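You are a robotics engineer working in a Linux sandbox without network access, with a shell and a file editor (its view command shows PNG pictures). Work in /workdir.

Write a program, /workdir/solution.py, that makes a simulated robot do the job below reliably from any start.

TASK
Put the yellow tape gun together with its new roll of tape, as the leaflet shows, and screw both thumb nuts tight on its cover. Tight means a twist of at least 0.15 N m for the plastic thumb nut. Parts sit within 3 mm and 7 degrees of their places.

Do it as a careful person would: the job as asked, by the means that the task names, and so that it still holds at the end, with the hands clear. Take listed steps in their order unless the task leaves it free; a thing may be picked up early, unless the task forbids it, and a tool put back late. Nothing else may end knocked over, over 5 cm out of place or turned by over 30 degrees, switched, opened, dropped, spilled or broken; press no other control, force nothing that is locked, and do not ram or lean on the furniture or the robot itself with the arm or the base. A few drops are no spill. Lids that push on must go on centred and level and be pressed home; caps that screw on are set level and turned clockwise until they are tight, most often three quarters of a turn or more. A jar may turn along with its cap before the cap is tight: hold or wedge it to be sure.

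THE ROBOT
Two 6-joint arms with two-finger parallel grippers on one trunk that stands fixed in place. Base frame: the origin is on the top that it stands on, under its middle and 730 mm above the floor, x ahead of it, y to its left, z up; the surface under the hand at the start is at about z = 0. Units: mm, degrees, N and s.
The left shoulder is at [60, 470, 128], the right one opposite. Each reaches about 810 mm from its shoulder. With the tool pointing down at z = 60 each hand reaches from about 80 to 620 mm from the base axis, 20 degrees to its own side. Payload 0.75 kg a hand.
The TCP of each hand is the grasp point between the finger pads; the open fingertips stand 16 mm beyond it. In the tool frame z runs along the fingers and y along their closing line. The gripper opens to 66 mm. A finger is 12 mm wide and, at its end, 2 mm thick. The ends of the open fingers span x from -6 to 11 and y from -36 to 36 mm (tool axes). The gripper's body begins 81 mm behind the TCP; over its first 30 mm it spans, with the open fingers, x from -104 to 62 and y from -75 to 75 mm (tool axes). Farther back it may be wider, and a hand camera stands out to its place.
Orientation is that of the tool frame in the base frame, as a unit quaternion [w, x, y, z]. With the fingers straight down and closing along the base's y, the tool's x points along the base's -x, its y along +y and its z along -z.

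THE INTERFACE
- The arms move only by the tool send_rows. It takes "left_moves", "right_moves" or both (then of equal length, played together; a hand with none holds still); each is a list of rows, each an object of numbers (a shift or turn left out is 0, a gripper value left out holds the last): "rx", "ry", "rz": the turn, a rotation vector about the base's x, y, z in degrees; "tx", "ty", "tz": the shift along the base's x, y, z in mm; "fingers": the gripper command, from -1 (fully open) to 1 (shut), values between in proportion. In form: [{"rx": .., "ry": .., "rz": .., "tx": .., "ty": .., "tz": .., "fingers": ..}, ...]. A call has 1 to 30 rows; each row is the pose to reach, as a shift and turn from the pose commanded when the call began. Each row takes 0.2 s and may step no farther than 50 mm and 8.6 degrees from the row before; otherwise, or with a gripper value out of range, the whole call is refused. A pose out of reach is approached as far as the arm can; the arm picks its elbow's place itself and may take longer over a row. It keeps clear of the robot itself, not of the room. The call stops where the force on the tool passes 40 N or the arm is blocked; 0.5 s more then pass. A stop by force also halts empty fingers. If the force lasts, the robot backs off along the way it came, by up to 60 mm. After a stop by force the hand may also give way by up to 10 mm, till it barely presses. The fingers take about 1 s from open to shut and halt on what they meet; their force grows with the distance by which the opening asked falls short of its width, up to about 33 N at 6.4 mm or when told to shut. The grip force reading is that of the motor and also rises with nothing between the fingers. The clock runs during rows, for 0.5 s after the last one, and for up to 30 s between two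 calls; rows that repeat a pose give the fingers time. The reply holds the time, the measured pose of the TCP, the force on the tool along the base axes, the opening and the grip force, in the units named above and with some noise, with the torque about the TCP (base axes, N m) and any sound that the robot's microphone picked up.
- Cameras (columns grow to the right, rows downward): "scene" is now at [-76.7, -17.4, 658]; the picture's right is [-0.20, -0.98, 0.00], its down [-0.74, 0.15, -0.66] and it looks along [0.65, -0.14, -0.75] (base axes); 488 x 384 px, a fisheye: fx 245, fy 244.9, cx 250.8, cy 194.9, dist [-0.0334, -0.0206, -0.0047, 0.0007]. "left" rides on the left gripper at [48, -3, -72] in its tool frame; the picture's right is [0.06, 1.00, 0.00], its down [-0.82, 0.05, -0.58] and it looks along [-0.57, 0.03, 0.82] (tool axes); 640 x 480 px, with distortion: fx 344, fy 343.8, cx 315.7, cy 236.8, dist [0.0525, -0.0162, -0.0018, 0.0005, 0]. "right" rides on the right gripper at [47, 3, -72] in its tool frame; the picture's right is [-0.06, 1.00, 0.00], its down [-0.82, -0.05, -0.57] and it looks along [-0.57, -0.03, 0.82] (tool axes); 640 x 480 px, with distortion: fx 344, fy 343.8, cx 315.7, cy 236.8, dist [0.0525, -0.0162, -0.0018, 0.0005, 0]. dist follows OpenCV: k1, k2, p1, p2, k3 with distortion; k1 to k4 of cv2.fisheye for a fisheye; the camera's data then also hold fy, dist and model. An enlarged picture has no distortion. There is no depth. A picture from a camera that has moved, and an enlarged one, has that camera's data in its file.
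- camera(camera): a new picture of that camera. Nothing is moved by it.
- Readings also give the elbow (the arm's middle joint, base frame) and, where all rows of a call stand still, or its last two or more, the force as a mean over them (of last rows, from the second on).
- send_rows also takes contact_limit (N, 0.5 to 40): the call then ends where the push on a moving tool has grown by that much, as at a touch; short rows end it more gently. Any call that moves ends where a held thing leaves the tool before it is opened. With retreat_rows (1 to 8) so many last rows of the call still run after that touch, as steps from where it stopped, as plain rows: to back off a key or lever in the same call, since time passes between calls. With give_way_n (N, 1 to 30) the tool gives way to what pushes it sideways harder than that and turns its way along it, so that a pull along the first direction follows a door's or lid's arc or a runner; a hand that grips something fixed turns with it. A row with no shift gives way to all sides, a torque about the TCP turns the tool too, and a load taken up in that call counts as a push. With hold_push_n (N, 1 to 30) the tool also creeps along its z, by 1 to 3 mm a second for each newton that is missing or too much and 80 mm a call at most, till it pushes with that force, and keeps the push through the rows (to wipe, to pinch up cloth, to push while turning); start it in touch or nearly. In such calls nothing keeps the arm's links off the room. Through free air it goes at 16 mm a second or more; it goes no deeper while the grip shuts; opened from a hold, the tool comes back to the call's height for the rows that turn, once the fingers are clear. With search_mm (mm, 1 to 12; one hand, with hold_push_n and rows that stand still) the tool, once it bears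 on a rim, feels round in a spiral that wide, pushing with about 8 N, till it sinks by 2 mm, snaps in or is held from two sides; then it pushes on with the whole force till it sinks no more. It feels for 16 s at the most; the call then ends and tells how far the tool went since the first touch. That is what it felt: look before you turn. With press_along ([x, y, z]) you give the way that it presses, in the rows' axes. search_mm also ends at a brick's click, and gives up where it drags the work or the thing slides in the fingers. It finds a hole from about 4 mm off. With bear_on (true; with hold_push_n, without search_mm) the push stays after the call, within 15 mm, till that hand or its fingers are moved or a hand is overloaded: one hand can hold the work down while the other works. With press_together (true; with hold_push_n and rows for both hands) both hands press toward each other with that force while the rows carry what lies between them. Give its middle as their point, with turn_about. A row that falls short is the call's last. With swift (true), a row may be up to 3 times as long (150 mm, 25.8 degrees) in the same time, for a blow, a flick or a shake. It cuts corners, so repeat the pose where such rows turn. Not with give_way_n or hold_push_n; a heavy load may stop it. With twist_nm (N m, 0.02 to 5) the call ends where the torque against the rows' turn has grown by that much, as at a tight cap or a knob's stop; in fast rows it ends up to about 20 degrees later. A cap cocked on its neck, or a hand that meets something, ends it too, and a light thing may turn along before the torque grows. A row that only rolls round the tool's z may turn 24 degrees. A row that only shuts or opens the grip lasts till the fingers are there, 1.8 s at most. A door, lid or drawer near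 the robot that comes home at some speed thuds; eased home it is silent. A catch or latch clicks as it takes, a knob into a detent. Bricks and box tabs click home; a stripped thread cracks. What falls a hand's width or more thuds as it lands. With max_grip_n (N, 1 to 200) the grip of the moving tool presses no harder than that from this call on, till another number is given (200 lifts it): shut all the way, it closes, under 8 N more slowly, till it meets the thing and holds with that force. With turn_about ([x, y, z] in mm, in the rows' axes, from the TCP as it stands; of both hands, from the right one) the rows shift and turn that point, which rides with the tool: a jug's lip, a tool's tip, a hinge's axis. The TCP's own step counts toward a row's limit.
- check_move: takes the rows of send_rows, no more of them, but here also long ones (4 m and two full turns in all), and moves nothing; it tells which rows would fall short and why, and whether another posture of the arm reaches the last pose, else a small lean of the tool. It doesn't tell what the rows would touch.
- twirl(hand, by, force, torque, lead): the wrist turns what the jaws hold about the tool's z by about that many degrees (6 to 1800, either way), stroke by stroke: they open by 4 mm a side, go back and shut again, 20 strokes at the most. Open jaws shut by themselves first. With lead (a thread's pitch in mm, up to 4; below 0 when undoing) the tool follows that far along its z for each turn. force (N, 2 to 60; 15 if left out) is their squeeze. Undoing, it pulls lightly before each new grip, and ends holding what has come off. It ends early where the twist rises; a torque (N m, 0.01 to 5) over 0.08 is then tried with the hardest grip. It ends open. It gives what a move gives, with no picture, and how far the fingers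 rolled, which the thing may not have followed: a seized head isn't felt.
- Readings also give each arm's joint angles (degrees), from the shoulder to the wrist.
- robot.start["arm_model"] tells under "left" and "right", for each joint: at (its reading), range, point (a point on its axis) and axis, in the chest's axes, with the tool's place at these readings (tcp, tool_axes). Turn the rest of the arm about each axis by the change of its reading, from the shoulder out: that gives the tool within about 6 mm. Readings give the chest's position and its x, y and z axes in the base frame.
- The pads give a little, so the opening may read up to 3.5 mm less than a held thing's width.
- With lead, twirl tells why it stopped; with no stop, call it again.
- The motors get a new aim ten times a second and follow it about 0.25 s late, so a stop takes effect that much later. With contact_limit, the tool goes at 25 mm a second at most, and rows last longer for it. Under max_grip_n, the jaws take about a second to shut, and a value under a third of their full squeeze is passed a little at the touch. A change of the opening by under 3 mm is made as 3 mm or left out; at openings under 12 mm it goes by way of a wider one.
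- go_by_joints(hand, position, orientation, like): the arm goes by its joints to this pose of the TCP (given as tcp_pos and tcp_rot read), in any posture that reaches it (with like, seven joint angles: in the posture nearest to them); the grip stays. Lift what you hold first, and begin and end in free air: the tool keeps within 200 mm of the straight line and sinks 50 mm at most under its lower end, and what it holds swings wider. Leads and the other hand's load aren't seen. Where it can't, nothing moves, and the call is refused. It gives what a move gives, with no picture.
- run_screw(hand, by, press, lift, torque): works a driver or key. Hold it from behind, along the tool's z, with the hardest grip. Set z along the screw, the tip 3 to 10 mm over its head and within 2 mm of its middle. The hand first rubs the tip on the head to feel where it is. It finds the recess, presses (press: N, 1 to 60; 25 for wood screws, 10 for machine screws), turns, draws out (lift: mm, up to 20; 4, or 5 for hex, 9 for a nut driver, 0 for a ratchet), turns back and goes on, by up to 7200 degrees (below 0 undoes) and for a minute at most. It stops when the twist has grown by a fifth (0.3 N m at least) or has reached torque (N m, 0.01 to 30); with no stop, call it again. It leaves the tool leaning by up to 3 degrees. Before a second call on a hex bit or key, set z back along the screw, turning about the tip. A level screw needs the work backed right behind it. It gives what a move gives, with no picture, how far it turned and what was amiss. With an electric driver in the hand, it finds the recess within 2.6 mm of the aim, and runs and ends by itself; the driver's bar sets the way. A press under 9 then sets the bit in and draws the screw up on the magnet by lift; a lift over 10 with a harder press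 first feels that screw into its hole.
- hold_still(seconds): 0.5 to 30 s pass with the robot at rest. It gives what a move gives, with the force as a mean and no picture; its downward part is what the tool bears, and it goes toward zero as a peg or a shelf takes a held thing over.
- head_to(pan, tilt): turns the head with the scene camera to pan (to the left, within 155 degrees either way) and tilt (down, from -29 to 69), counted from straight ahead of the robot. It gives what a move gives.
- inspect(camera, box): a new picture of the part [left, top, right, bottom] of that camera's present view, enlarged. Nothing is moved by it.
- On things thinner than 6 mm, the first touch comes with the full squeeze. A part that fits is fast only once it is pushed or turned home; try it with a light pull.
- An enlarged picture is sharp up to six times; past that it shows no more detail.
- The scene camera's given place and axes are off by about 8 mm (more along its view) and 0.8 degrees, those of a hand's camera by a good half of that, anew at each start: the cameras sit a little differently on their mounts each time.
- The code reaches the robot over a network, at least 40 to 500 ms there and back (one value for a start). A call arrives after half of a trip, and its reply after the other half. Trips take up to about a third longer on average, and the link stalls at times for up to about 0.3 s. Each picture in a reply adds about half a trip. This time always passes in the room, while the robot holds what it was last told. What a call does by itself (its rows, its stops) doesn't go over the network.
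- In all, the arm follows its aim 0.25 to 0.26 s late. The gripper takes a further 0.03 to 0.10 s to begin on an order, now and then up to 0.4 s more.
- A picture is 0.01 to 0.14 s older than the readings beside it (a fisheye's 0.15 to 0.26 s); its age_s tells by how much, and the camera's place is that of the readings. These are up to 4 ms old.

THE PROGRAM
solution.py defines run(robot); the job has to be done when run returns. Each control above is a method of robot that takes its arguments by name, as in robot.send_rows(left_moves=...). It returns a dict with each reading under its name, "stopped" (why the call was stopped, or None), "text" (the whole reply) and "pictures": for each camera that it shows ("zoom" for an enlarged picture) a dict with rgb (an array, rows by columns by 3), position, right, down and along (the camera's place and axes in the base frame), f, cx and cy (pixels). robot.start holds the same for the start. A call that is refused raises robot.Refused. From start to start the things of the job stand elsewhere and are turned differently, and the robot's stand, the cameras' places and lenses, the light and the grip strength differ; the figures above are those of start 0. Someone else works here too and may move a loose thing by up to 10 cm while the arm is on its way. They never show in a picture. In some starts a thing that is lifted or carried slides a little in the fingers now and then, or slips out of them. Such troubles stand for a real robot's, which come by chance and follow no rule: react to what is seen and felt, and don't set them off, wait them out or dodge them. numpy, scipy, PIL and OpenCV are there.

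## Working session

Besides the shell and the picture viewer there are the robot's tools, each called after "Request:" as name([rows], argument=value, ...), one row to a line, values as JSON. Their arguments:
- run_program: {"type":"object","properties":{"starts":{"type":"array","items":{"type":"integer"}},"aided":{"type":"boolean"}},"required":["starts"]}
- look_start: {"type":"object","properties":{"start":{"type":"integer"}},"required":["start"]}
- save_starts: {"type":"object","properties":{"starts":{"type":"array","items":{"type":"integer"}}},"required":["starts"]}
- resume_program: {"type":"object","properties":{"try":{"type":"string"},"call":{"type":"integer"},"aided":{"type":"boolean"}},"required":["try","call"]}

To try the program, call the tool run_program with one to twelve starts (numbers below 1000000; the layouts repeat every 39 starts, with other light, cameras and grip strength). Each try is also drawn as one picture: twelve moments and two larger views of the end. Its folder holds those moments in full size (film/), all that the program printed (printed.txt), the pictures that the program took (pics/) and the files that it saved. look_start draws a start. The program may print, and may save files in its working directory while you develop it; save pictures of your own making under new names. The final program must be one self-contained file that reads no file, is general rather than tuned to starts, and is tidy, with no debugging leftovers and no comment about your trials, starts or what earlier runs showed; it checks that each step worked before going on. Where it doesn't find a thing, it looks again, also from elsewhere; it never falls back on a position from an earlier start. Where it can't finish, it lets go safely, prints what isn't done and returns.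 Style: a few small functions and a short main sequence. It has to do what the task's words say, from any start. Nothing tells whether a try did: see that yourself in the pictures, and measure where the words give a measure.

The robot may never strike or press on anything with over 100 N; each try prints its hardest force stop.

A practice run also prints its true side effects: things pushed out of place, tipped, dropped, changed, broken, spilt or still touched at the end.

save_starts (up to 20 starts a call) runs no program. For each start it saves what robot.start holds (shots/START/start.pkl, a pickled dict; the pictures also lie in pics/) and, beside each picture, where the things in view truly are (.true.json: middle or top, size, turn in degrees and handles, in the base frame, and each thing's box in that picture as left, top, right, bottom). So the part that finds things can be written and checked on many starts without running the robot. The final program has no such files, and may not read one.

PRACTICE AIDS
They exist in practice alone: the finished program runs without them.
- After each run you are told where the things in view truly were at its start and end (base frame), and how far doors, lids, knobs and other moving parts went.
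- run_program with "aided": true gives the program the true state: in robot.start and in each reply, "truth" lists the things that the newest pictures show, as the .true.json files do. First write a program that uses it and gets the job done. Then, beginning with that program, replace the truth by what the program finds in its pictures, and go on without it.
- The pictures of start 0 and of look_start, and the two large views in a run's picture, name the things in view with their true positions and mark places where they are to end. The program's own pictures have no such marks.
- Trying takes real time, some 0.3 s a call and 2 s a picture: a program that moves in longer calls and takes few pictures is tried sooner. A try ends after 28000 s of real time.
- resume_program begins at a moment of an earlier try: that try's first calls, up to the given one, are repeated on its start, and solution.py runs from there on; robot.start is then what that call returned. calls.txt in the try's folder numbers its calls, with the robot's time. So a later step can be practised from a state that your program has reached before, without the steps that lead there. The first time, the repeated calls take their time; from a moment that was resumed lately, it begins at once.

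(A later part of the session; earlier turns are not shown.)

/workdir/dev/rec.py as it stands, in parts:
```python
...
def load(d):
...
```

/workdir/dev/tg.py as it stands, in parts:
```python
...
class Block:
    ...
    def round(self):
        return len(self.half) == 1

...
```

```bash
cd /workdir; cat > dev/l.sh <<'E'
#!/bin/bash
# l.sh run from to [pattern]
awk -v a=$2 -v b=$3 '$1>=a && $1<=b' /workdir/runs/$1/log.txt | grep -E "${4:-.}" | sed -E 's/ +/ /g; s/\[ /[/g; s/ \[[0-9.]+s\]//' | cut -c1-${5:-170}
E
chmod +x dev/l.sh; dev/l.sh 023_start10 280 330 "nose|reaches"; echo; dev/l.sh 023_start22 450 483; echo; dev/l.sh 023_start0 410 482 "nose|move|dip|steer|arrive|fingers"
```

```text
292 locate nose roller [-170.9 202.75 13.23] tilt 90.2 share 0.96 108 from guess
292 settle nose roller [-169.44 203.03 9.54] 90.6
293 reaches right False
294 reaches left True
295 reaches left False
296 reaches left True
297 reaches left True
297 plan_move ===== nose roller left final False w 21.1 target [-100. 170. 11.] q take [-96. 24. 112. 65. 46. -147.] q put [-89. 47. 71. 51. 81. 64.] pitch 51.0
302 locate nose roller [-171.03 198.65 5.44] tilt 91.4 share 0.15 16 from guess [-1.59 -4.38 -4.11 0.08 -0.83 0.19]
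304 PRINT Trying again: the nose roller is not where it was seen.
316 locate nose roller [-170.91 202.76 13.25] tilt 90.2 share 0.96 108 from guess
316 settle nose roller [-169.44 203.03 9.55] 90.5
317 reaches right False
318 reaches left True
319 reaches left False
320 reaches left True
321 reaches left True
321 plan_move ===== nose roller left final False w 21.1 target [-100. 170. 11.] q take [-96. 24. 112. 64. 46. -147.] q put [-89. 47. 71. 51. 81. 64.] pitch 51.0
326 locate nose roller [-170.19 199.76 5.17] tilt 90.1 share 0.14 15 from guess [-0.75 -3.27 -4.38 -0.06 0.47 0.36]
328 PRINT Trying again: the nose roller is not where it was seen.

450 reaches left True
450 plan_move ===== cover left final True w 14 target [34.21 38.35 37.02] q take [-34. 18. 110. -37. 40. -98.] q put [-55. 47. 54. -19. 56. -138.] pitch 28.0
451 left move [41. 289. 105.] err [-2.04 0.61 -2.12 0.28 0.45 0.16] dq [-0.11 0.03 0.31 0.1 0.05 -0.37]
453 left move [41. 310. 71.] err [-2.19 0.15 -1.61 0. 0.15 0.11] dq [-0.14 -0.11 0.53 -0.21 -0.34 0.02]
454 left learn True pred [-6.05 -0.89 1.12 -0.65 -2.3 1.33] res [-6.56 -0.64 0.23 -0.7 -1.98 1.24] mount [-1.8 -1.09 0.15 -0.07 0.17 -0. ] 0.06
455 locate cover [29.12 281.92 11.31] tilt 2.1 share 0.92 158 from guess [-11.77 2.61 0.09 1.2 1.77 -1.42]
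455 settle cover [29.59 281.31 10.8 ] 0.0
456 fingers 26.0 25.9
457 left move [30. 298. 45.] err [-1.27 0.13 -2.15 0.11 0.19 0.13] dq [-0.1 0.13 0.28 -0.11 -0.26 -0.05]
458 left move [30. 291. 31.] err [1.36 -0.89 0.68 -0.05 -0.01 0.25] dq [-0.01 0.1 -0.31 0.08 0.03 -0.37]
458 arrive [1.36 -0.89 0.68 -0.05 -0.01 0.25]
459 fingers 0 13.4
460 left move [31. 291. 76.] err [-0.17 1.35 0.4 0.01 -0.02 -0.07] dq [0.16 -0.17 0.17 -0.02 0.1 0.23]
461 left move [31. 292. 105.] err [1.15 0.87 0.84 -0.12 -0.13 0.02] dq [0.22 -0.07 -0.03 -0.1 0.03 0.26]
462 left move [34. 48. 90.] err [-0.66 -0.37 -1.48 0.11 -0.05 -0.13] dq [-0.09 0.11 0.04 0.08 -0.07 0.06]
464 left learn False pred [0.53 3.24 -0.53 -1.52 -1.1 -1.46] res [0.53 3.24 -0.53 -1.52 -1.1 -1.46] mount [-1.8 -1.09 0.15 -0.07 0.17 -0. ] 0.01
464 find_seat [31.19 38.55 37.56] body [-0.73 -1.29 0.04 -0.01 0.01 0.39]
465 locate cover [33.27 37.95 68.57] tilt 1.2 share 0.92 97 from guess [-0.46 -1.13 1.45 0.65 0.97 0.08]
465 in_hand cover [-0.39 0.46 21.86] change [1.68 0.46 -0.75 -0.82 -0.65 -0.52] open 13.4
466 left move [31. 48. 74.] err [-0.65 1.82 -3.76 0.41 0.29 0.03] dq [0.05 0.03 0.54 -0.03 -0.06 0.04]
469 steer left [-0.26 -0.42 2.8 -0.02 -0.34 -0.15]
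470 dip at [29.89 39.46 44.83] wanted z 43.6
471 locate cover [30.2 39.73 44.75] tilt 2.9 share 0.97 101 from guess [0.31 0.27 -0.08 0.43 0.24 0.13]
471 in_hand cover [-0.53 0.14 21.79] change [-0.14 -0.32 -0.07 -0.12 -0.54 -0.19] open 13.4
472 left move [31. 48. 57.] err [0.33 -1.72 7.46 -0.77 -0.12 0.24] dq [0. -0.52 -0.23 -0.25 -0.01 -0.21]
473 left move [31. 48. 56.] err [1.01 -2.85 7.63 -1.09 -0.44 0.31] dq [-0.05 -0.52 -0.16 -0.2 -0.53 -0.18]
474 left move [31. 48. 56.] err [0.72 -1.24 8.16 -0.85 -0.36 0.29] dq [0.01 -0.77 0.13 -0.12 -0.32 -0.19]
475 left move [31. 48. 55.] err [1.13 -2.32 8.74 -0.85 -0.47 -0.18] dq [0.02 -0.44 -0.6 -0.16 0.14 0.21]
476 left move [31. 48. 55.] err [1.02 -2.14 9.04 -0.93 -0.28 0.27] dq [0.02 -0.58 -0.37 -0.2 -0.03 -0.23]
477 left move [31. 48. 54.] err [1.6 -2.88 9.32 -1.26 -0.57 0.42] dq [-0.02 -0.71 -0.07 -0.18 -0.68 -0.23]
477 lower [1.86 -3.31 6.55]
478 fingers 18 18.2
479 left move [33. 46. 93.] err [0.14 -0.9 3.06 -0.21 -0.14 0.04] dq [-0.05 -0.07 -0.39 0.08 0.17 -0.17]
480 fingers 66.0 65.9
481 locate cover [28.78 38.62 39.46] tilt 3.2 share 0.42 85 from guess [-2.4 0.07 1.9 0.19 1.67 -3.2 ]
482 left move [33. 45. 145.] err [-0.31 0.14 2.35 -0.01 -0.01 0.01] dq [-0.02 -0.06 -0.33 0.06 0.36 -0.14]
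483 PRINT Trying again: the cover does not sit in its place.
483 STATE saved

412 locate nose roller [-60.12 5.11 11.39] tilt 0.3 share 0.96 107 from guess
412 settle nose roller [-59.86 5.12 10.95] 0.0
414 plan_move ===== nose roller left final True w 21.1 target [1.69 120.07 14.89] q take [-63. 47. 55. -9. 71. -127.] q put [-63. 40. 68. 18. 77. 87.] pitch 15.0
415 left move [-58. 12. 105.] err [-1.13 0.66 1.37 -0.01 -0.07 0.15] dq [-0.1 -0.45 0.57 0.1 -0.21 -0.22]
417 left move [-54. 23. 79.] err [0.54 0.75 0.85 -0.2 0.04 0.21] dq [0.12 -0.32 0.45 -0.14 -0.31 -0.01]
419 locate nose roller [-48.15 4.42 14.14] tilt 2.6 share 0.46 44 from guess [11.71 -0.7 3.19 -0.1 -2.64 0.53]
419 settle nose roller [-48.54 4.36 11.14] 0.0
420 fingers 33.1 33.1
421 left move [-45. 15. 51.] err [0.6 0.34 2.85 -0.17 -0.03 -0.1 ] dq [0.09 -0.26 -0.04 -0.08 0.17 0.18]
422 left move [-46. 11. 35.] err [-0.09 -0.67 2.62 -0.33 -0.13 0.16] dq [-0.04 -0.33 0.16 -0.02 -0.22 -0.16]
423 dip at [-46.43 10.52 37.58] wanted z 35.4
423 steer left [-0.09 -0.48 2.2 -0.24 -0.08 0.05]
424 dip at [-46.34 10.42 38.28] wanted z 35.4
424 steer left [0. -0.58 2.9 -0.24 -0.09 -0.01]
425 dip at [-45.92 10.13 38. ] wanted z 35.4
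426 steer left [0.2 -0.18 1.48 -0.17 -0.19 0. ]
426 arrive [0.2 -0.18 1.48 -0.17 -0.19 0. ]
427 fingers 0 0.0
428 fingers 6.0 6.1
429 left move [-46. 11. 67.] err [-0.53 1.32 0.17 0.12 0.07 0.1 ] dq [0.01 -0.31 0.53 0. -0.09 -0.07]
430 fingers 66.0 66.1
431 left move [-47. 12. 145.] err [0.08 0.82 -2.46 0.34 0.03 0.04] dq [-0. -0.01 0.44 0.15 -0.12 0. ]
432 PRINT Trying again: the fingers did not close on the nose roller.
444 locate nose roller [-60.81 4.89 11.32] tilt 0.2 share 0.97 109 from guess
444 settle nose roller [-60.54 4.8 10.88] 0.0
447 plan_move ===== nose roller left final True w 21.1 target [1.69 120.07 14.89] q take [-64. 46. 57. -7. 68. -135.] q put [-63. 40. 68. 18. 77. 87.] pitch 15.0
448 left move [-59. 12. 105.] err [0.13 0.59 1.55 0.05 -0.13 -0.09] dq [-0. -0.16 -0.02 0.13 0.18 0.06]
450 left move [-57. 23. 79.] err [-0.58 0.2 -1.08 -0.19 0.1 0.06] dq [0.01 -0.18 0.58 -0.2 -0.52 0.07]
452 locate nose roller [-51.17 4.5 14.65] tilt 5.3 share 0.39 37 from guess [9.38 -0.3 3.77 2.36 4.77 2.3 ]
453 left move [-57. 23. 145.] err [0.63 0.47 -6.41 0.68 0.17 0.08] dq [0.02 0.58 0.07 0.17 0.02 -0.06]
454 PRINT Trying again: the nose roller is not where it was seen.
466 locate nose roller [-61.19 4.95 11.75] tilt 0.1 share 0.97 108 from guess
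466 settle nose roller [-60.67 4.84 10.89] 0.0
473 plan_move ===== nose roller left final True w 21.1 target [1.69 120.07 14.89] q take [-64. 46. 57. -8. 69. -134.] q put [-63. 40. 68. 18. 77. 87.] pitch 15.0
474 left move [-59. 12. 105.] err [-0.63 0.15 1.66 -0.03 -0.04 -0.03] dq [-0.06 -0.18 0.02 0.03 0.12 -0.04]
476 left move [-57. 23. 79.] err [1. 0.1 -0.36 0.02 -0.07 -0.21] dq [0.09 0.13 -0.17 0.01 0.07 0.3 ]
478 locate nose roller [-70.73 10.76 16.26] tilt 0.8 share 0.45 47 from guess [-10.06 5.92 5.37 0.55 0.57 -0.02]
479 left move [-56. 23. 145.] err [-0.03 -0.09 -1.28 0.27 0.14 0.09] dq [-0.02 0.32 -0.38 0.03 0.34 -0.16]
480 PRINT Trying again: the nose roller is not where it was seen.
```

```bash
cd /workdir; for s in 10 22 0 5; do echo == $s; dev/l.sh 023_start$s 0 700 "left learn" 150 | head -11; done; dev/l.sh 023_start10 0 70 "right learn" 150;  dev/l.sh 023_start10 0 25 "left move" 150
```

```text
== 10
12 left learn True pred [-7.67 17.23 4. 0.55 3.08 2.62] res [0. 0. 0. 0. 0. 0.] mount [0.2 0. -0.49 0.02 0.03 -0.03] 0.04
14 left learn True pred [1.3 -0.17 0.09 -0.07 0.01 0.09] res [0.03 0.01 0. -0.03 0.03 0. ] mount [1.09 0.62 -0.3 0.08 -0.06 -0.05] 0.05
16 left learn True pred [0.54 -0.25 0.12 0.18 -0.08 -0.04] res [0.02 0.01 0.02 0.01 0. 0.01] mount [0.38 0.05 -1.2 -0.11 -0.41 -0.04] 0.05
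18 left learn True pred [-0.61 -0.09 -0.45 -0.14 -0. 0.19] res [-0.06 -0.01 -0.07 -0.02 -0. 0.01] mount [0.25 1.69 -3.55 -0.11 -0.07 -0.06] 0.04
20 left learn True pred [0.78 -0.01 0.07 -0.09 -0.08 -0.05] res [-0.01 0.04 0.05 -0.02 -0.01 -0.01] mount [0.39 1.1 -2.58 -0.07 -0.01 -0.06] 0.04
22 left learn True pred [0.16 -0.09 0.07 -0.02 -0.1 -0.11] res [0.07 -0.06 -0.04 -0. -0.01 -0.05] mount [0.35 1.12 -2.62 -0.08 -0.01 -0.06] 0.05
24 left learn True pred [0.32 0.29 0.03 -0.05 -0.08 -0.02] res [0.22 0.09 0.01 -0.01 -0.02 -0.01] mount [0.49 1.07 -2.43 -0.11 -0. -0.06] 0.04
26 left learn True pred [0.11 -0.32 0.23 0.05 0.04 -0. ] res [0.06 -0.19 0.16 0.03 0.03 -0. ] mount [0.53 1.12 -2.45 -0.11 -0.01 -0.06] 0.04
301 left learn True pred [-11.07 -1.64 2.68 0.07 0.21 0.27] res [-9.83 -2.3 3.61 0.03 0.36 0.36] mount [0.64 1.17 -2.8 -0.1 -0.01 -0.06] 0.06
325 left learn False pred [5.37 2.38 -4.2 0.01 -0.49 -0.3 ] res [5.37 2.38 -4.2 0.01 -0.49 -0.3 ] mount [0.64 1.17 -2.8 -0.1 -0.01 -0.06] 0.02
400 left learn False pred [-13.52 -4.66 5.56 0.12 0.6 0.66] res [-13.52 -4.66 5.56 0.12 0.6 0.66] mount [0.64 1.17 -2.8 -0.1 -0.01 -0.06] 0.02
== 22
12 left learn True pred [-4.4 -9.24 -0.09 1.51 0.06 0.65] res [-0. -0. 0. 0. -0. 0.] mount [-0.27 -0.23 -0.12 -0.03 0.02 -0.01] 0.04
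14 left learn True pred [-0.14 -0.9 -0.07 0.16 0. -0.08] res [-0.04 -0.05 0.03 0.07 -0.02 0. ] mount [-0.13 0.04 -0.84 -0.07 0.15 -0.01] 0.06
16 left learn True pred [0.9 0.43 -0.15 0.03 0.06 0.07] res [0.12 0.08 0.15 -0.01 0.04 0.03] mount [-2.18 0.15 -1.46 -0.07 -0.03 -0.01] 0.04
18 left learn True pred [0.01 -0.45 -0.34 0.03 0.01 0.03] res [-0.01 -0.04 -0.04 0. 0. -0. ] mount [-1.78 -0.62 -0.51 -0.1 0.11 -0.01] 0.04
20 left learn True pred [0.7 0.2 -0.18 -0.06 -0.04 -0.12] res [-0.01 0.02 -0.14 -0. 0. -0.02] mount [-1.79 -1.18 0.43 -0.07 0.15 -0. ] 0.04
22 left learn True pred [0.38 0.05 0.17 -0.01 0.11 -0.07] res [0.12 -0.01 0.06 0. 0.03 -0.03] mount [-1.85 -1.17 0.42 -0.06 0.15 -0. ] 0.05
24 left learn True pred [0.27 -0.19 0.05 -0.18 -0.02 0.01] res [0.15 -0.05 0.08 -0.07 0. 0.02] mount [-1.84 -1.09 0.38 -0.11 0.13 -0. ] 0.04
26 left learn True pred [0.11 0.04 0.19 0.04 -0.11 0. ] res [0.02 0.01 0.11 0.03 -0.06 -0. ] mount [-1.8 -1.12 0.44 -0.1 0.15 -0. ] 0.04
454 left learn True pred [-6.05 -0.89 1.12 -0.65 -2.3 1.33] res [-6.56 -0.64 0.23 -0.7 -1.98 1.24] mount [-1.8 -1.09 0.15 -0.07 0.17 -0. ] 0.06
464 left learn False pred [0.53 3.24 -0.53 -1.52 -1.1 -1.46] res [0.53 3.24 -0.53 -1.52 -1.1 -1.46] mount [-1.8 -1.09 0.15 -0.07 0.17 -0. ] 0.01
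== 0
12 left learn True pred [-23.23 -7.44 -3.39 -4.6 2.24 5.06] res [-0. -0. -0. -0. -0. 0.] mount [0.61 -0.41 0.56 0.01 -0.06 -0.06] 0.04
14 left learn True pred [-0.44 0.51 -0.68 0.17 0.07 0.08] res [-0.03 -0.01 0.02 0.04 0.01 0.01] mount [-2.09 -2.18 1.25 0.52 0.07 -0.05] 0.05
16 left learn True pred [-0.66 0.87 0.42 -0.05 0.16 -0.02] res [-0. 0. 0.02 0. 0.01 0.01] mount [-1.29 -1.9 4.29 0.44 0.23 -0.05] 0.05
18 left learn True pred [0.81 -0.45 -0.03 0.04 0.21 0.03] res [0.07 -0.05 0. 0.02 0.03 0.02] mount [-1.04 -3.29 5.04 0.35 0.3 -0.04] 0.04
20 left learn True pred [1.3 0.21 0.2 0. 0.21 -0.14] res [0.08 -0.01 0.04 0.03 0.06 -0.05] mount [-1.05 -4.2 6.7 0.24 0.31 -0.03] 0.05
22 left learn True pred [-0.48 -0.3 -0.27 0.11 -0.04 -0.14] res [-0.06 -0.17 -0.12 0.05 -0.01 -0.05] mount [-1.07 -4.21 6.18 0.24 0.31 -0.03] 0.05
24 left learn True pred [-0.06 -0.2 -0.15 -0.12 -0.11 0.19] res [-0.09 -0.03 -0.07 -0.06 -0.06 0.11] mount [-1.09 -4.11 6.15 0.22 0.29 -0.03] 0.04
26 left learn True pred [0.19 -0.02 0.15 0. 0.04 0.04] res [0.11 -0.01 0.09 0. 0.03 0.02] mount [-1.05 -4.11 6.16 0.22 0.29 -0.03] 0.05
418 left learn True pred [-1.88 -3.07 1.59 0.35 -0.53 -1.58] res [-2.08 -2.58 1.5 0.41 -0.45 -1.58] mount [-1.02 -4.1 6.8 0.22 0.31 -0.02] 0.04
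451 left learn True pred [7.35 -12.76 -4.64 4.77 2.89 -1.06] res [7.32 -12.71 -4.64 4.76 2.88 -1.05] mount [-1.01 -4.12 6.88 0.22 0.3 -0.02] 0.04
477 left learn True pred [-2.19 -3.3 0.28 0.88 -0.66 -1.31] res [-2.26 -3.28 0.22 0.86 -0.63 -1.29] mount [-1.01 -4.13 6.93 0.23 0.3 -0.02] 0.04
== 5
12 left learn True pred [5.09 -9.32 -0.01 -2.37 0.68 0.4 ] res [0. 0. -0. -0. 0. -0.] mount [-0.1 0.09 0.23 0.04 -0.02 -0. ] 0.04
14 left learn True pred [0.14 0.31 0.61 0.05 -0.11 -0.05] res [0.01 0.01 0.01 0.01 0. -0.01] mount [1.97 0.49 0.07 0.03 -0.07 -0.02] 0.05
16 left learn True pred [0.51 -1.13 0.3 -0.35 0.43 -0.01] res [0.01 0. 0. -0.01 0.01 0.01] mount [3.41 -2.04 0.02 0.09 0.51 0.01] 0.05
18 left learn True pred [0.43 -0.37 -0.15 0.23 -0.11 -0.17] res [0.02 -0.04 -0.01 0.02 -0.01 -0.01] mount [4.02 -3.48 1.29 0.13 0.29 0.03] 0.05
20 left learn True pred [-2.06 -0.28 -0.02 0.14 0.12 -0.02] res [-0.01 -0.03 0.06 0. 0.01 -0. ] mount [3.9 -2. -1.12 0.07 0.18 0.02] 0.05
22 left learn True pred [0.24 0.06 -0.09 0.05 0.08 -0.08] res [0.07 -0.04 -0.08 0.02 0.01 -0.03] mount [3.9 -1.99 -1.01 0.09 0.17 0.02] 0.07
24 left learn True pred [-0.07 -0.25 -0.26 0.04 -0.17 -0.04] res [-0.09 -0.02 -0.16 0.02 -0.08 -0.02] mount [3.83 -1.89 -1.25 0.06 0.21 0.01] 0.04
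26 left learn True pred [0.28 0.37 0.06 0.07 0.09 -0.01] res [0.2 0.21 0.04 0.03 0.07 -0.01] mount [3.86 -1.97 -1.13 0.08 0.2 0.02] 0.04
403 left learn True pred [-0.61 0.25 0.14 -0.12 0.01 -0.03] res [-0.11 0.06 0. -0.05 -0.01 -0.01] mount [3.84 -1.94 -1.31 0.09 0.22 0.01] 0.05
413 left learn True pred [-0.17 -0.01 -0.05 0.02 0.05 0.07] res [-0.1 -0.02 -0.03 0.02 0.03 0.07] mount [3.85 -1.92 -1.34 0.08 0.22 0.01] 0.05
566 left learn True pred [5.78 1.31 -1.32 1.04 3.08 -0.97] res [5.83 0.92 -0.85 1.07 2.95 -0.96] mount [3.83 -1.96 -1.16 0.07 0.21 0.01] 0.07
30 right learn True pred [-12.38 11.18 -1.44 -0.03 -0.35 3.64] res [-0. -0. -0. 0. 0. 0.] mount [0.05 0.27 0.16 -0.03 -0.01 -0.04] 0.04
32 right learn True pred [5.28 -1.15 -0.83 0.11 0.22 0.04] res [0.02 -0.01 0.01 -0.01 0.01 0.03] mount [1.45 0.54 -0.55 -0.26 -0.07 -0.09] 0.05
34 right learn True pred [0.35 -0.73 -0.44 0.02 -0.28 -0.19] res [-0. -0. -0. -0. -0. -0.01] mount [-0.14 0.12 0.88 -0.68 -0.34 -0.08] 0.05
36 right learn True pred [0.9 -1.03 -0.43 0.17 -0.01 -0.08] res [-0.03 -0.06 -0.08 0.01 -0. 0. ] mount [-0.7 1.22 2.29 -0.76 -0.17 -0.09] 0.04
38 right learn True pred [-0.04 -0.18 0.08 -0.06 0.09 -0.04] res [0.01 -0.01 0.06 -0.01 0.01 -0. ] mount [-0.87 1.17 2.15 -0.7 -0.21 -0.09] 0.05
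40 right learn True pred [0.27 0.17 -0.11 0.03 0.05 -0.06] res [0.09 0.1 -0.08 0.01 0.03 -0.02] mount [-0.95 1.07 1.8 -0.71 -0.2 -0.09] 0.06
42 right learn True pred [-0.34 0.11 0.3 -0.05 -0.09 0.02] res [-0.19 0.09 0.21 -0.03 -0.06 0.01] mount [-1.01 1.12 1.74 -0.71 -0.18 -0.09] 0.04
44 right learn True pred [-0.23 0.17 0.17 0.07 -0.07 -0.15] res [-0.18 0.11 0.13 0.03 -0.05 -0.07] mount [-1.03 1.07 1.75 -0.69 -0.16 -0.09] 0.04
68 right learn True pred [-0.45 0.39 0.49 -0.02 0.01 0.22] res [-0.12 0.09 0.23 -0.04 0.01 0.17] mount [-1.03 1.08 1.84 -0.68 -0.16 -0.07] 0.05
11 left move [-35. 166. 169.] err [0.34 -0.56 1.26 -0.22 -0.18 -0.12] dq [-0. -0.07 -0.06 0.02 -0.15 0.13]
13 left move [-75. 250. 115.] err [-0.22 -0.13 -0.86 0.14 -0.09 -0.21] dq [-0.08 0.1 0.01 0.13 -0.03 0.09]
15 left move [-75. 250. 115.] err [0.95 -0.9 0.74 -0.26 -0.18 0.03] dq [0.04 -0.01 -0.14 0.04 -0.17 -0.01]
17 left move [-75. 250. 115.] err [0.82 -0.81 1.78 -0.12 -0.24 -0.02] dq [-0.02 0.01 -0.42 0.13 0.17 -0.07]
19 left move [-75. 250. 115.] err [0.37 0.01 -1.22 -0.16 0.02 -0.19] dq [0.08 0. 0.24 -0.09 -0.37 0.29]
21 left move [-75. 250. 115.] err [-0.88 -0.67 -0.98 -0. -0.04 -0.06] dq [-0.15 0.1 0.04 0.04 -0.12 -0.15]
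23 left move [-75. 250. 115.] err [-0.29 -0.22 1.04 0.03 -0.34 -0.12] dq [-0.18 -0.11 -0.03 0.29 0.02 -0.11]
25 left move [-75. 250. 115.] err [0.13 0.35 -0.8 -0.03 0.06 -0.09] dq [0.07 -0.02 0.18 -0.08 -0.2 0.15]
```

```bash
cd /workdir; dev/l.sh 023_start0 400 900 "left learn|follow|=====" 130 ;echo;  dev/l.sh 023_start5 380 800 "left learn|follow|=====" 130; dev/l.sh 023_start10 0 330 "follow" 130;
```

```text
403 follow_board [-334.54 78.28 0. ] [-431.51 67.27 639.41]
414 plan_move ===== nose roller left final True w 21.1 target [1.69 120.07 14.89] q take [-63. 47. 55. -9. 71. -127.] q put [-63. 
418 left learn True pred [-1.88 -3.07 1.59 0.35 -0.53 -1.58] res [-2.08 -2.58 1.5 0.41 -0.45 -1.58] mount [-1.02 -4.1 6.8 0.22 0.3
435 follow_board [-334.54 78.28 0. ] [-431.48 67.32 639.42]
447 plan_move ===== nose roller left final True w 21.1 target [1.69 120.07 14.89] q take [-64. 46. 57. -7. 68. -135.] q put [-63. 
451 left learn True pred [7.35 -12.76 -4.64 4.77 2.89 -1.06] res [7.32 -12.71 -4.64 4.76 2.88 -1.05] mount [-1.01 -4.12 6.88 0.22 
457 follow_board [-334.54 78.28 0. ] [-431.85 67.65 639.33]
473 plan_move ===== nose roller left final True w 21.1 target [1.69 120.07 14.89] q take [-64. 46. 57. -8. 69. -134.] q put [-63. 
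477 left learn True pred [-2.19 -3.3 0.28 0.88 -0.66 -1.31] res [-2.26 -3.28 0.22 0.86 -0.63 -1.29] mount [-1.01 -4.13 6.93 0.23 0
483 follow_board [-334.54 78.28 0. ] [-431.83 67.65 639.34]
517 plan_move ===== nose roller right final True w 21.1 target [1.69 120.07 14.89] q take [55. 27. 91. 14. 64. -100.] q put [65. 4
549 follow_board [-334.54 78.28 0. ] [-431.35 67.26 639.44]
594 plan_move ===== guide roller right final True w 14.0 target [-0.37 62.2 14.91] q take [68. 11. 115. -3. 54. -80.] q put [59. 4
625 follow_board [-334.54 78.28 0. ] [-431.5 67.24 639.41]
636 plan_move ===== reel guard right final True w 36 target [82.63 2.29 13.94] q take [90. 27. 97. -34. 65. 116.] q put [57. 32. 8
672 follow_board [-334.54 78.28 0. ] [-431.51 67.25 639.39]
684 plan_move ===== cover left final False w 42 target [-40. 310. 11.] q take [-29. 27. 89. 3. 66. -83.] q put [-44. 11. 116. 3. 5
688 left learn True pred [0.78 -1.43 1.14 0.36 -0.25 -0.09] res [0.17 -0.6 -0.09 0.22 0.05 -0.02] mount [-1.01 -4.12 6.34 0.23 0.3
708 follow_board [-334.54 78.28 0. ] [-431.2 67.5 639.73]
716 plan_move ===== cover left final True w 14 target [35.15 38.32 36.98] q take [-48. 29. 93. 9. 89. 15.] q put [-52. 40. 66. -19
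720 left learn True pred [0.35 -0.31 -0.05 0.07 0. 0.05] res [0.16 -0.13 -0.01 0.05 0.01 0.04] mount [-1.01 -4.08 6.13 0.24 0.31 -
730 left learn True pred [-0.11 0.4 -0.43 0.05 0.2 0.04] res [0.03 0.25 -0.16 0.01 0.11 0.01] mount [-1. -4.07 5.91 0.23 0.3 -0.02
745 follow_board [-334.54 78.28 0. ] [-431.83 67.67 639.36]
752 plan_move ===== thumb nut right final True w 24.0 target [35.33 -15.72 39.93] q take [66. 48. 55. 7. 65. 140.] q put [57. 28. 
836 follow_board [-334.54 78.28 0. ] [-431.37 67.32 639.45]
863 plan_move ===== thumb nut left final True w 24.0 target [29.11 88.28 39.94] q take [-69. 30. 88. 11. 79. 33.] q put [-52. 38. 
867 left learn True pred [-0.15 0.07 -0.03 -0.05 -0.01 -0.05] res [-0.11 0.05 -0.05 -0.04 -0.01 -0.04] mount [-1. -4.09 5.96 0.23 
877 left learn True pred [-0.2 0.5 -0.17 -0.01 0.05 0. ] res [-0.13 0.37 -0.11 -0.01 0.03 -0. ] mount [-1.03 -4.09 5.85 0.22 0.3 -

387 follow_board [-355.98 37.59 0. ] [-434.8 22.84 638.7 ]
399 plan_move ===== nose roller left final True w 21.1 target [0.46 120.09 15.02] q take [-69. 41. 64. 2. 76. -126.] q put [-53. 3
403 left learn True pred [-0.61 0.25 0.14 -0.12 0.01 -0.03] res [-0.11 0.06 0. -0.05 -0.01 -0.01] mount [3.84 -1.94 -1.31 0.09 0.2
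413 left learn True pred [-0.17 -0.01 -0.05 0.02 0.05 0.07] res [-0.1 -0.02 -0.03 0.02 0.03 0.07] mount [3.85 -1.92 -1.34 0.08 0.2
430 follow_board [-355.98 37.59 0. ] [-434.52 23.28 639.4 ]
440 plan_move ===== guide roller right final True w 14.0 target [-1.51 61.98 14.9 ] q take [34. -10. 143. 2. 61. 6.] q put [66. 45
476 follow_board [-355.98 37.59 0. ] [-434.82 23.34 638.98]
488 plan_move ===== reel guard right final False w 36 target [-110. 50. 11.] q take [92. 12. 129. -61. 41. 121.] q put [89. 48. 68
515 follow_board [-355.98 37.59 0. ] [-434.8 22.84 638.7 ]
524 plan_move ===== reel guard right final True w 36 target [81.75 2.75 13.91] q take [82. 40. 71. -29. 73. -72.] q put [59. 39. 7
554 follow_board [-355.98 37.59 0. ] [-434.79 22.87 638.71]
562 plan_move ===== cover left final True w 14 target [34.29 38.21 37.05] q take [-27. 14. 113. -16. 50. -105.] q put [-52. 37. 68
566 left learn True pred [5.78 1.31 -1.32 1.04 3.08 -0.97] res [5.83 0.92 -0.85 1.07 2.95 -0.96] mount [3.83 -1.96 -1.16 0.07 0.21
572 follow_board [-355.98 37.59 0. ] [-434.33 22.97 639.24]
581 plan_move ===== cover left final True w 14 target [34.29 38.21 37.05] q take [-27. 14. 113. -16. 49. -105.] q put [-52. 37. 68
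585 left learn True pred [-9.56 0.94 -4.46 1.18 -2.37 -1.2 ] res [-9.66 0.87 -4.56 1.05 -2.25 -1.2 ] mount [3.85 -1.98 -1.25 0.09 
591 follow_board [-355.98 37.59 0. ] [-434.86 23.41 638.97]
601 plan_move ===== cover left final True w 14 target [34.29 38.21 37.05] q take [-27. 14. 113. -16. 49. -105.] q put [-52. 37. 68
605 left learn True pred [6.05 0.96 -0.94 0.9 3.13 -0.92] res [6.26 0.67 -0.18 0.83 3. -0.86] mount [3.85 -2.03 -1.02 0.08 0.2 0.0
611 follow_board [-355.98 37.59 0. ] [-434.35 22.98 639.23]
621 plan_move ===== cover left final True w 14 target [34.29 38.21 37.05] q take [-27. 14. 113. -16. 49. -105.] q put [-52. 37. 68
625 left learn True pred [6.27 0.83 -0.46 0.84 2.93 -0.81] res [6.11 0.66 -0.39 0.66 3.02 -0.78] mount [3.91 -2.09 -1.03 0.09 0.18
631 follow_board [-355.98 37.59 0. ] [-434.85 23.4 638.98]
643 plan_move ===== cover left final True w 14 target [34.29 38.21 37.05] q take [-28. 14. 112. -16. 50. 74.] q put [-52. 39. 65. 
647 left learn True pred [-0.06 -1.62 0.92 -0.14 -0.31 0.06] res [0.01 -1.23 0.85 -0.03 -0.28 0.02] mount [3.77 -2.03 -1.03 0.07 0
657 left learn True pred [-0.2 -0.06 0.24 0.1 0.03 -0.08] res [-0.14 -0.01 0.01 0.04 0.02 -0.05] mount [3.73 -2.03 -1.21 0.09 0.21
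673 follow_board [-355.98 37.59 0. ] [-434.34 22.98 639.24]
680 plan_move ===== thumb nut right final True w 24.0 target [35.32 -15.4 39.91] q take [74. 29. 86. 0. 64. -2.] q put [53. 39. 64
710 follow_board [-355.98 37.59 0. ] [-434.86 23.39 638.97]
716 plan_move ===== thumb nut left final True w 24.0 target [28.53 88.57 39.92] q take [-86. 13. 117. 2. 52. -124.] q put [-53. 38
720 left learn True pred [0.85 0.25 -0.69 0.04 -0.18 0.1 ] res [0.42 -0.02 -0.37 0.02 -0.07 0.05] mount [3.72 -2. -1.38 0.09 0.23 
730 left learn True pred [-0.38 0.27 0.07 -0.06 0.03 -0.03] res [-0.3 0.24 0.03 -0.06 0.02 -0.02] mount [3.74 -1.99 -1.48 0.09 0.2
48 follow_board [-333.28 167.1 0. ] [-424.07 158.88 628.5 ]
96 follow_board [-333.28 167.1 0. ] [-424.06 158.86 628.5 ]
143 follow_board [-333.28 167.1 0. ] [-424.03 158.86 628.53]
192 follow_board [-333.28 167.1 0. ] [-424.05 158.86 628.53]
235 follow_board [-333.28 167.1 0. ] [-423.63 159.06 629.02]
283 follow_board [-333.28 167.1 0. ] [-423.63 159.12 629.01]
307 follow_board [-333.28 167.1 0. ] [-423.61 159.16 629.02]
```

```bash
cd /workdir; python3 - <<'E'
import sys; sys.path.insert(0,'dev')
from rec import load
import numpy as np
for e in load('runs/023_start22'):
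    if e[0] in (451,452) and e[1] in('send_rows','go_by_joints'): print(e[0],e[1],np.round(e[2].get('like',0)),e[3]['left_joint angles'],e[3]['clock'])
E
dev/l.sh 023_start0 112 198 "reaches" | awk '{print $3,$4}' | sort | uniq -c; dev/l.sh 023_start0 100 300 "=====" 200; dev/l.sh 023_start0 762 800 "thumb|steer|dip|move"
```

```text
451 send_rows 0 [33.7, 11.1, 0.0, 104.7, 30.8, 50.6, 107.5] 557.3
452 go_by_joints [ -34.   11.    0.  105.  -31.   51. -108.] [33.9, 11.1, 0.0, 104.4, -148.9, -50.2, -72.1] 561.6
     19 right False
     22 right True
112 plan_move ===== idler gear right final True w 14.0 target [17. 24.33 14.96] q take [67. -5. 138. -3. 46. 25.] q put [55. 37. 71. -3. 72. 84.] pitch 0.0
195 plan_move ===== small gear right final True w 17.0 target [41.04 47.7 14.9 ] q take [1. -2. 132. -3. 49. 63.] q put [54. 44. 58. -3. 77. 129.] pitch 0.0
298 plan_move ===== take-up spool right final True w 28.9 target [41.05 48.03 20.96] q take [12. 19. 103. -3. 57. -88.] q put [54. 44. 57. -3. 78. 99.] pitch 0.0
762 right move [-62. 162. 75.] err [-0.07 0.46 0.16 0.03 -0.1 0.14] dq [0.04 0.07 -0.16 -0.06 0.04 -0.09]
763 right move [-62. 162. 105.] err [0.86 0.25 1.35 0.1 -0.2 0.06] dq [-0.02 0.01 -0.26 -0.13 0.09 -0.08]
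765 right move [29. -14. 88.] err [0.45 -0.33 -1.03 0.03 0.02 0.11] dq [-0.08 0.03 0.15 0.02 -0.24 -0.14]
768 locate thumb nut [37.59 -16.76 70.31] tilt 0.5 share 0.8 60 from guess [0.94 -0.42 2.55 0.39 0.22 -0.14]
768 in_hand thumb nut [3.62 0.16 18.74] change [1.64 0.17 -2.2 0.28 -0.32 0.22] open 21.5
769 right move [27. -13. 71.] err [-1.25 -1.92 -0.24 -0.09 0.01 0.04] dq [0.01 -0.36 0.66 -0.07 -0.21 0.05]
775 steer left [0.36 1.08 4.99 0.63 -0.67 0.02]
776 dip at [34.89 -15.74 47.51] wanted z 46.0
777 locate thumb nut [34.98 -15.6 47.52] tilt 1.1 share 0.83 62 from guess [0.09 0.14 0.01 0.97 -0.32 -0.05]
777 in_hand thumb nut [3.63 0.15 18.75] change [0.01 -0.01 0.01 0.01 -0.14 0.06] open 21.5
778 dip at [35.14 -15.57 47.5 ] wanted z 44.5
779 locate thumb nut [35.2 -15.24 47.55] tilt 2.2 share 0.83 67 from guess [0.06 0.33 0.05 2.06 -0.27 0.09]
779 in_hand thumb nut [3.64 0.14 18.71] change [0.01 -0.01 -0.04 0.04 -0.21 0.07] open 21.5
780 right move [27. -13. 83.] err [0.49 -0.66 1.31 -0.08 -0.06 -0. ] dq [-0.05 -0.11 -0.07 -0.08 0.2 -0.08]
781 locate thumb nut [35.67 -16.22 66.64] tilt 0.8 share 0.72 55 from guess [0.01 0.03 -0.23 0.02 -0.79 -0.34]
781 in_hand thumb nut [3.68 0.15 18.7 ] change [0.04 0.01 -0.01 0.1 0.35 0.08] open 21.5
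782 right move [27. -13. 71.] err [-0.24 -0.38 -0.87 -0.04 0.1 -0.21] dq [-0.02 0.06 0.05 0.05 0.02 0.18]
785 steer left [0.64 0.57 4.03 0.25 -0.17 -0.06]
786 dip at [34.93 -15.22 49.84] wanted z 46.0
787 locate thumb nut [34.93 -15.1 49.67] tilt 0.5 share 0.8 60 from guess [-0.01 0.13 -0.17 0.67 -0.21 -0.11]
787 in_hand thumb nut [3.65 0.13 18.75] change [-0.03 -0.01 0.05 0.02 0.07 0.09] open 21.5
788 dip at [34.89 -15.8 47.58] wanted z 44.5
789 locate thumb nut [34.91 -15.44 47.41] tilt 2.0 share 0.85 70 from guess [0.02 0.36 -0.17 2.27 -0.43 0.32]
789 in_hand thumb nut [3.64 0.09 18.78] change [-0. -0.04 0.02 0.31 0.08 0.14] open 21.5
790 right move [27. -13. 83.] err [0.11 -0.25 1.94 0.15 0.03 0.15] dq [-0.07 -0.25 0. 0.14 0.06 -0.3 ]
791 locate thumb nut [34.94 -15.7 67.05] tilt 1.2 share 0.76 57 from guess [-0.07 0.24 -0.44 1.07 -0.31 0.05]
791 in_hand thumb nut [3.55 0.08 18.9 ] change [-0.09 -0.01 0.12 0.01 0.08 0.09] open 21.5
792 right move [27. -13. 71.] err [-0.06 -0.99 -1.12 -0.11 0.07 -0.13] dq [-0.06 0.01 0.2 -0.02 -0.07 0.1 ]
793 steer left [0.22 0.04 3.58 0.11 0.03 0.01]
794 dip at [35.55 -16.48 50.19] wanted z 46.0
795 locate thumb nut [35.48 -16.27 49.86] tilt 0.9 share 0.83 62 from guess [-0.08 0.21 -0.34 0.98 0.07 -0.06]
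795 in_hand thumb nut [3.34 -0.12 19.18] change [-0.21 -0.19 0.29 0.88 -0.32 0.29] open 21.5
796 dip at [35.18 -15.97 49.46] wanted z 44.5
797 locate thumb nut [35.21 -16.26 49.68] tilt 0.7 share 0.79 62 from guess [0.03 -0.29 0.21 -1.58 0.08 -0.44]
797 in_hand thumb nut [3.38 -0.05 19.18] change [0.04 0.06 -0. -0.29 0.36 0.02] open 21.5
798 right move [27. -14. 85.] err [-0.39 0.16 0.56 0.05 0.16 0.13] dq [-0.02 -0.05 -0.06 0.19 0.1 -0.24]
799 locate thumb nut [34.81 -15.8 68.04] tilt 1.1 share 0.74 61 from guess [0.04 0.05 0.03 0.51 0.19 0.28]
799 in_hand thumb nut [3.33 -0.04 19.28] change [-0.05 0.01 0.1 -0.2 0.06 0.03] open 21.5
800 right move [28. -13. 71.] err [-0.13 -1.67 0.29 -0.06 -0.21 -0.14] dq [-0.01 -0.3 0.49 -0.26 -0.19 0.28]
```

```bash
cd /workdir; python3 - <<'E'
import sys,re,collections; sys.path.insert(0,'dev')
from rec import load
C=collections.Counter()
for s in (0,5,22):
  for e in load(f'runs/023_start{s}'):
    if e[1]=='check_move': C[re.sub(r'short by.*?degrees','',e[3]['text'])[:200]]+=1
for k,v in C.most_common(8): print(v,k)
E
for r in 021_start10 021_start5 023_start0 023_start5; do echo == $r; grep -A1 "dip at.*wanted z 4[4-6]" runs/$r/log.txt | grep "locate thumb" | sed -E 's/ +/ /g; s/\[ /[/g' | awk '{printf "%s:%s,%s,%s t%s | ",$1,$5,$6,$7,$9}'; echo; done
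```

```text
250 every row is in reach
153 right hand would fall short: row 8, 9, 10, 11 (row 8: joint 6 at its end (1 is at the shoulder); ; another posture of the arm reaches the last pose)
15 left hand would fall short: row 8, 9, 10, 11 (row 8: joint 6 at its end (1 is at the shoulder); ; another posture of the arm reaches the last pose)
8 right hand would fall short: row 7, 8, 9, 10, 11 (row 7: joint 6 at its end (1 is at the shoulder); ; another posture of the arm reaches the last pose)
2 left hand would fall short: row 7, 8, 9, 10, 11 (row 7: joint 6 at its end (1 is at the shoulder); ; another posture of the arm reaches the last pose)
2 left hand would fall short: row 8, 9, 10, 11 (row 8: the arm is stretched; ; another posture of the arm reaches the last pose)
1 right hand would fall short: row 11 (row 11: the arm would meet the robot's body; ; no clear posture reaches the last pose from here; it does with the tool turned by [-8.0, 12.0, 4.0] degrees about th
1 right hand would fall short: row 10, 11 (row 10: the arm would meet the robot's body; ; another posture of the arm reaches the last pose)
== 021_start10
735:[35.18,-14.87,48.88] t2.5 | 737:[34.99,-15.44,46.05] t0.8 | 770:[28.82,90.04,45.61] t1.6 | 
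== 021_start5
531:[35.83,-13.44,46.19] t0.6 | 560:[28.71,89.73,48.17] t0.7 | 562:[29.01,89.65,48.09] t0.8 | 569:[28.59,90.6,47.36] t0.8 | 571:[28.68,90.76,45.72] t0.3 | 
== 023_start0
777:[34.98,-15.6,47.52] t1.1 | 779:[35.2,-15.24,47.55] t2.2 | 787:[34.93,-15.1,49.67] t0.5 | 789:[34.91,-15.44,47.41] t2.0 | 795:[35.48,-16.27,49.86] t0.9 | 797:[35.21,-16.26,49.68] t0.7 | 803:[36.5,-14.51,50.43] t0.4 | 805:[37.01,-14.64,50.08] t0.5 | 817:[35.15,-16.14,49.63] t1.1 | 819:[34.94,-15.82,48.39] t1.0 | 825:[36.38,-15.6,49.38] t0.9 | 827:[34.82,-15.84,47.44] t1.1 | 884:[29.19,87.75,49.16] t0.7 | 886:[29.27,87.73,48.98] t0.4 | 893:[28.55,88.67,47.83] t2.0 | 895:[28.1,89.09,47.14] t3.3 | 
== 023_start5
699:[35.13,-15.8,48.95] t0.3 | 701:[35.25,-15.33,45.8 ttilt | 736:[29.12,89.15,48.06] t0.9 | 738:[29.47,89.14,45.74] t0.3 | 
```

```bash
cd /workdir; dev/l.sh 023_start0 884 1160 "locate|arrive|PRINT" 75 | awk '{printf "%s%s",$0,(/locate/?" ":"\n")}' | sed 's/locate thumb nut//; s/from.*[0-9] arrive/ arr/' | cut -c1-130; dev/l.sh 023_start0 884 1160 "roll" | awk '{printf "%s:%s ",$3,$5}'; echo; echo; dev/l.sh 023_start5 740 1160 "roll" | awk '{printf "%s:%s ",$3,$5}'
```

```text
884  [29.19 87.75 49.16] tilt 0.7 share 0.85 63  arr [0.1 0.22 0.76 0.25 -0.11 0.3 ]
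918  [35.27 -14.65 45.48] tilt 0.4 share 0.82 85  arr [0.11 0.39 -0.08 0.25 -0.46 0.39]
930  [34.74 -14.9 44.77] tilt 0.5 share 0.8 83  arr [0. -0.02 0.95 0.01 -0.12 0.18]
937  [35.01 -14.68 44.44] tilt 0.6 share 0.81 84  arr [0.34 -0.04 0.59 0.01 -0. -0.16]
946  [35.46 -15.71 43.54] tilt 0.7 share 0.81 84  arr [0.2 -0.01 -0.64 0.01 -0.24 0.04]
954  [35.29 -15.37 42.68] tilt 0.6 share 0.82 85  arr [0.08 0.05 -0.07 0.12 -0.24 -0.19]
964  [35.79 -15.38 41.92] tilt 0.5 share 0.87 90  arr [-0.02 0.24 0.66 0.02 -0.36 0.15]
984  [35.48 -15.39 41.36] tilt 1.0 share 0.87 90  arr [0.09 0.08 0.97 0.13 -0.13 0.27]
992  [35.36 -15.02 40.63] tilt 0.9 share 0.8 83  arr [0.11 -0.29 -0.11 0.01 -0.13 0.03]
1019  [31.9 87.51 46.48] tilt 0.7 share 0.81 84  arr [0.24 0.38 -0.12 -0.09 -0.16 0.06]
1030  [31.36 88.37 45.39] tilt 0.6 share 0.83 86  arr [-0.02 0.29 -1.05 0.04 0.22 0.01]
1037  [30.64 89.73 44.79] tilt 0.6 share 0.8 84  arr [-0.34 0.13 0.63 0.52 0.17 -0.1 ]
1050  [29.88 90.3 43.75] tilt 0.8 share 0.8 84  arr [-0.15 0.3 -0.67 -0.14 0.08 -0.02]
1062  [29.42 90.36 43.19] tilt 0.5 share 0.8 83  arr [0.08 -0.55 0.08 -0.09 -0.16 -0.03]
1069  [29.21 90.41 42.41] tilt 0.5 share 0.81 84  arr [0.2 -0.22 -0.64 -0.07 -0.01 -0.17]
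1078  [28.85 90.79 41.72] tilt 0.4 share 0.8 84  arr [-0.06 0.49 -0.49 0.07 -0.18 0. ]
1086  [28.97 90.9 40.79] tilt 0.5 share 0.82 85  arr [0.26 0.28 0.77 -0.03 0.31 0.15]
1119  [29.64 90.31 40. ] tilt 0.5 share 0.81 84 from guess  1134 PRINT Trying again: something is in the way of the left hand.
1142  [30.04 90.12 40.51] tilt 0.7 share 0.79 83  arr [-0.11 -0.18 0.56 0.18 0.06 0.28]
1158 PRINT The tape gun is put together and both thumb nuts are tight.
0:-0.02 270:-0.01 -270:-0.03 270:0.01 -270:0.03 270:0.03 -270:-0.03 270:0.05 -270:0.0 270:0.04 -270:0.01 270:0.02 -270:-0.04 270:0.0 -270:-0.01 263:0.02 -263:-0.06 13:0.02 13:0.04 13:0.03 13:0.05 13:0.06 13:0.2 4:0.23 4:0.25 4:0.26 4:0.31 -5:-0.04 270:0.07 -275:0.0 270:0.0 -276:0.01 270:-0.01 -276:0.0 270:0.02 -276:-0.04 270:0.06 -275:0.0 270:0.02 -276:-0.02 270:-0.01 -275:0.02 13:0.04 13:0.04 13:0.08 13:0.06 13:0.06 13:0.07 13:0.06 13:0.05 13:0.03 13:0.05 13:0.03 13:0.04 13:0.08 13:0.07 13:0.07 13:0.03 13:0.05 13:0.08 13:0.04 13:0.02 13:0.06 13:0.08 -280:-0.06 -5:-0.01 13:0.06 13:0.02 13:0.07 13:0.22 4:0.18 4:0.25 4:0.37 

-4:-0.01 270:0.05 -274:0.0 270:0.05 -274:-0.01 270:0.03 -274:-0.03 270:0.04 -274:-0.01 270:0.08 -274:0.0 270:0.02 -274:-0.04 270:0.02 -274:-0.04 13:0.02 13:0.07 13:0.07 13:0.03 13:0.08 13:0.04 13:0.09 13:0.06 13:0.04 13:0.06 13:0.01 13:0.05 13:0.06 13:0.06 13:0.09 13:0.04 13:0.04 13:0.07 13:0.05 13:0.03 13:0.11 4:0.03 13:0.05 -277:0.01 13:0.03 13:0.04 13:0.02 13:0.04 13:0.08 13:0.29 4:0.3 1:0.04 270:0.05 -269:-0.05 270:0.07 -270:-0.02 270:0.03 -269:-0.06 270:0.0 -269:0.01 270:0.05 -269:-0.02 270:0.06 -270:-0.01 270:0.01 -270:0.02 13:-0.01 13:0.02 13:0.04 13:0.01 13:0.03 13:0.01 13:0.06 13:0.07 13:0.01 13:0.05 13:0.05 13:0.03 13:0.06 13:0.06 13:0.06 13:0.06 13:0.05 13:0.03 13:0.07 13:0.06 13:0.11 4:0.1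 13:0.27 -275:0.02 13:0.48 4:0.5 
```

```bash
cd /workdir; dev/l.sh 023_start0 1112 1134; dev/l.sh 023_start0 960 984
```

```text
1112 roll 13 tq 0.04 22.3 [29. 90.8 59.4]
1113 roll 13 tq 0.02 22.3 [29. 90.9 59.4]
1114 roll 13 tq 0.06 22.3 [29.1 91. 59.4]
1115 roll 13 tq 0.08 22.3 [29.2 91. 59.3]
1116 fingers 33.0 33.1
1117 roll -280 tq -0.06 33.1 [29.3 91.1 58.1]
1119 locate thumb nut [29.64 90.31 40. ] tilt 0.5 share 0.81 84 from guess [0.67 -0.6 -0.8 -0.32 0.33 0. ]
1120 left move [30. 91. 59.] err [-0.64 0.29 2.36 -0. -0.1 -0.17] dq [-0.06 -0.33 0.16 0.08 0.1 0.11]
1121 dip at [28.84 92.27 60.11] wanted z 58.7
1123 steer left [0.18 -0.2 2.72 -0.27 -0.3 -0. ]
1124 dip at [29.95 90.79 61.39] wanted z 58.7
1124 steer left [0.17 -0.2 2.7 -0.2 -0.39 -0.01]
1125 dip at [29.66 91.58 60.87] wanted z 58.7
1128 steer left [0.17 -0.6 3.32 -0.27 -0.3 -0.01]
1129 dip at [30.06 90.6 62.29] wanted z 58.7
1129 steer left [0.27 -0.39 3.59 -0.18 -0.23 -0.02]
1130 fingers 39.1 39.1
1131 left move [30. 91. 92.] err [-0.11 0.3 0.88 0.35 0.12 -0.05] dq [-0.03 0.39 -0.91 0.1 0.87 0.02]
1132 fingers 66.0 66.1
1133 left move [30. 91. 145.] err [-0.36 -0.04 1.46 -0.47 -0.13 -0.08] dq [0.02 -2.06 3.79 -0.17 -2.18 0.04]
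1134 PRINT Trying again: something is in the way of the left hand.
960 roll 270 tq 0.02 22.9 [35.3 -15.7 61.2]
961 fingers 33.0 33.1
962 roll -270 tq -0.04 33.1 [35.3 -15.1 61.5]
964 locate thumb nut [35.79 -15.38 41.92] tilt 0.5 share 0.87 90 from guess [0.5 -0.01 -0.76 -0.1 -0.47 -0.01]
965 right move [35. -15. 61.] err [0.69 0.74 1.58 0.13 -0.35 -0.07] dq [0.07 -0.12 -0.1 -0.19 -0.1 0.2 ]
966 dip at [36.89 -14.61 61.39] wanted z 60.6
974 steer left [0.66 -0.05 1.97 -0.1 -0.24 0.05]
975 dip at [35.14 -15.98 62.39] wanted z 60.6
976 steer left [0.17 0.54 1.87 0.02 -0.35 0.05]
977 dip at [35.16 -15.01 62.29] wanted z 60.6
977 steer left [0.07 0.44 1.67 0.01 -0.35 0.04]
978 dip at [35.07 -15.2 61.29] wanted z 60.6
978 steer left [-0.02 0.24 0.66 0.02 -0.36 0.15]
978 arrive [-0.02 0.24 0.66 0.02 -0.36 0.15]
979 fingers 0 22.9
980 roll 270 tq 0.0 22.9 [35.3 -15.7 61.3]
981 fingers 33.0 32.8
982 roll -270 tq -0.01 32.8 [36.2 -14.6 61.3]
984 locate thumb nut [35.48 -15.39 41.36] tilt 1.0 share 0.87 90 from guess [-0.3 -0.01 -0.56 0.23 -0.92 -0.01]
```

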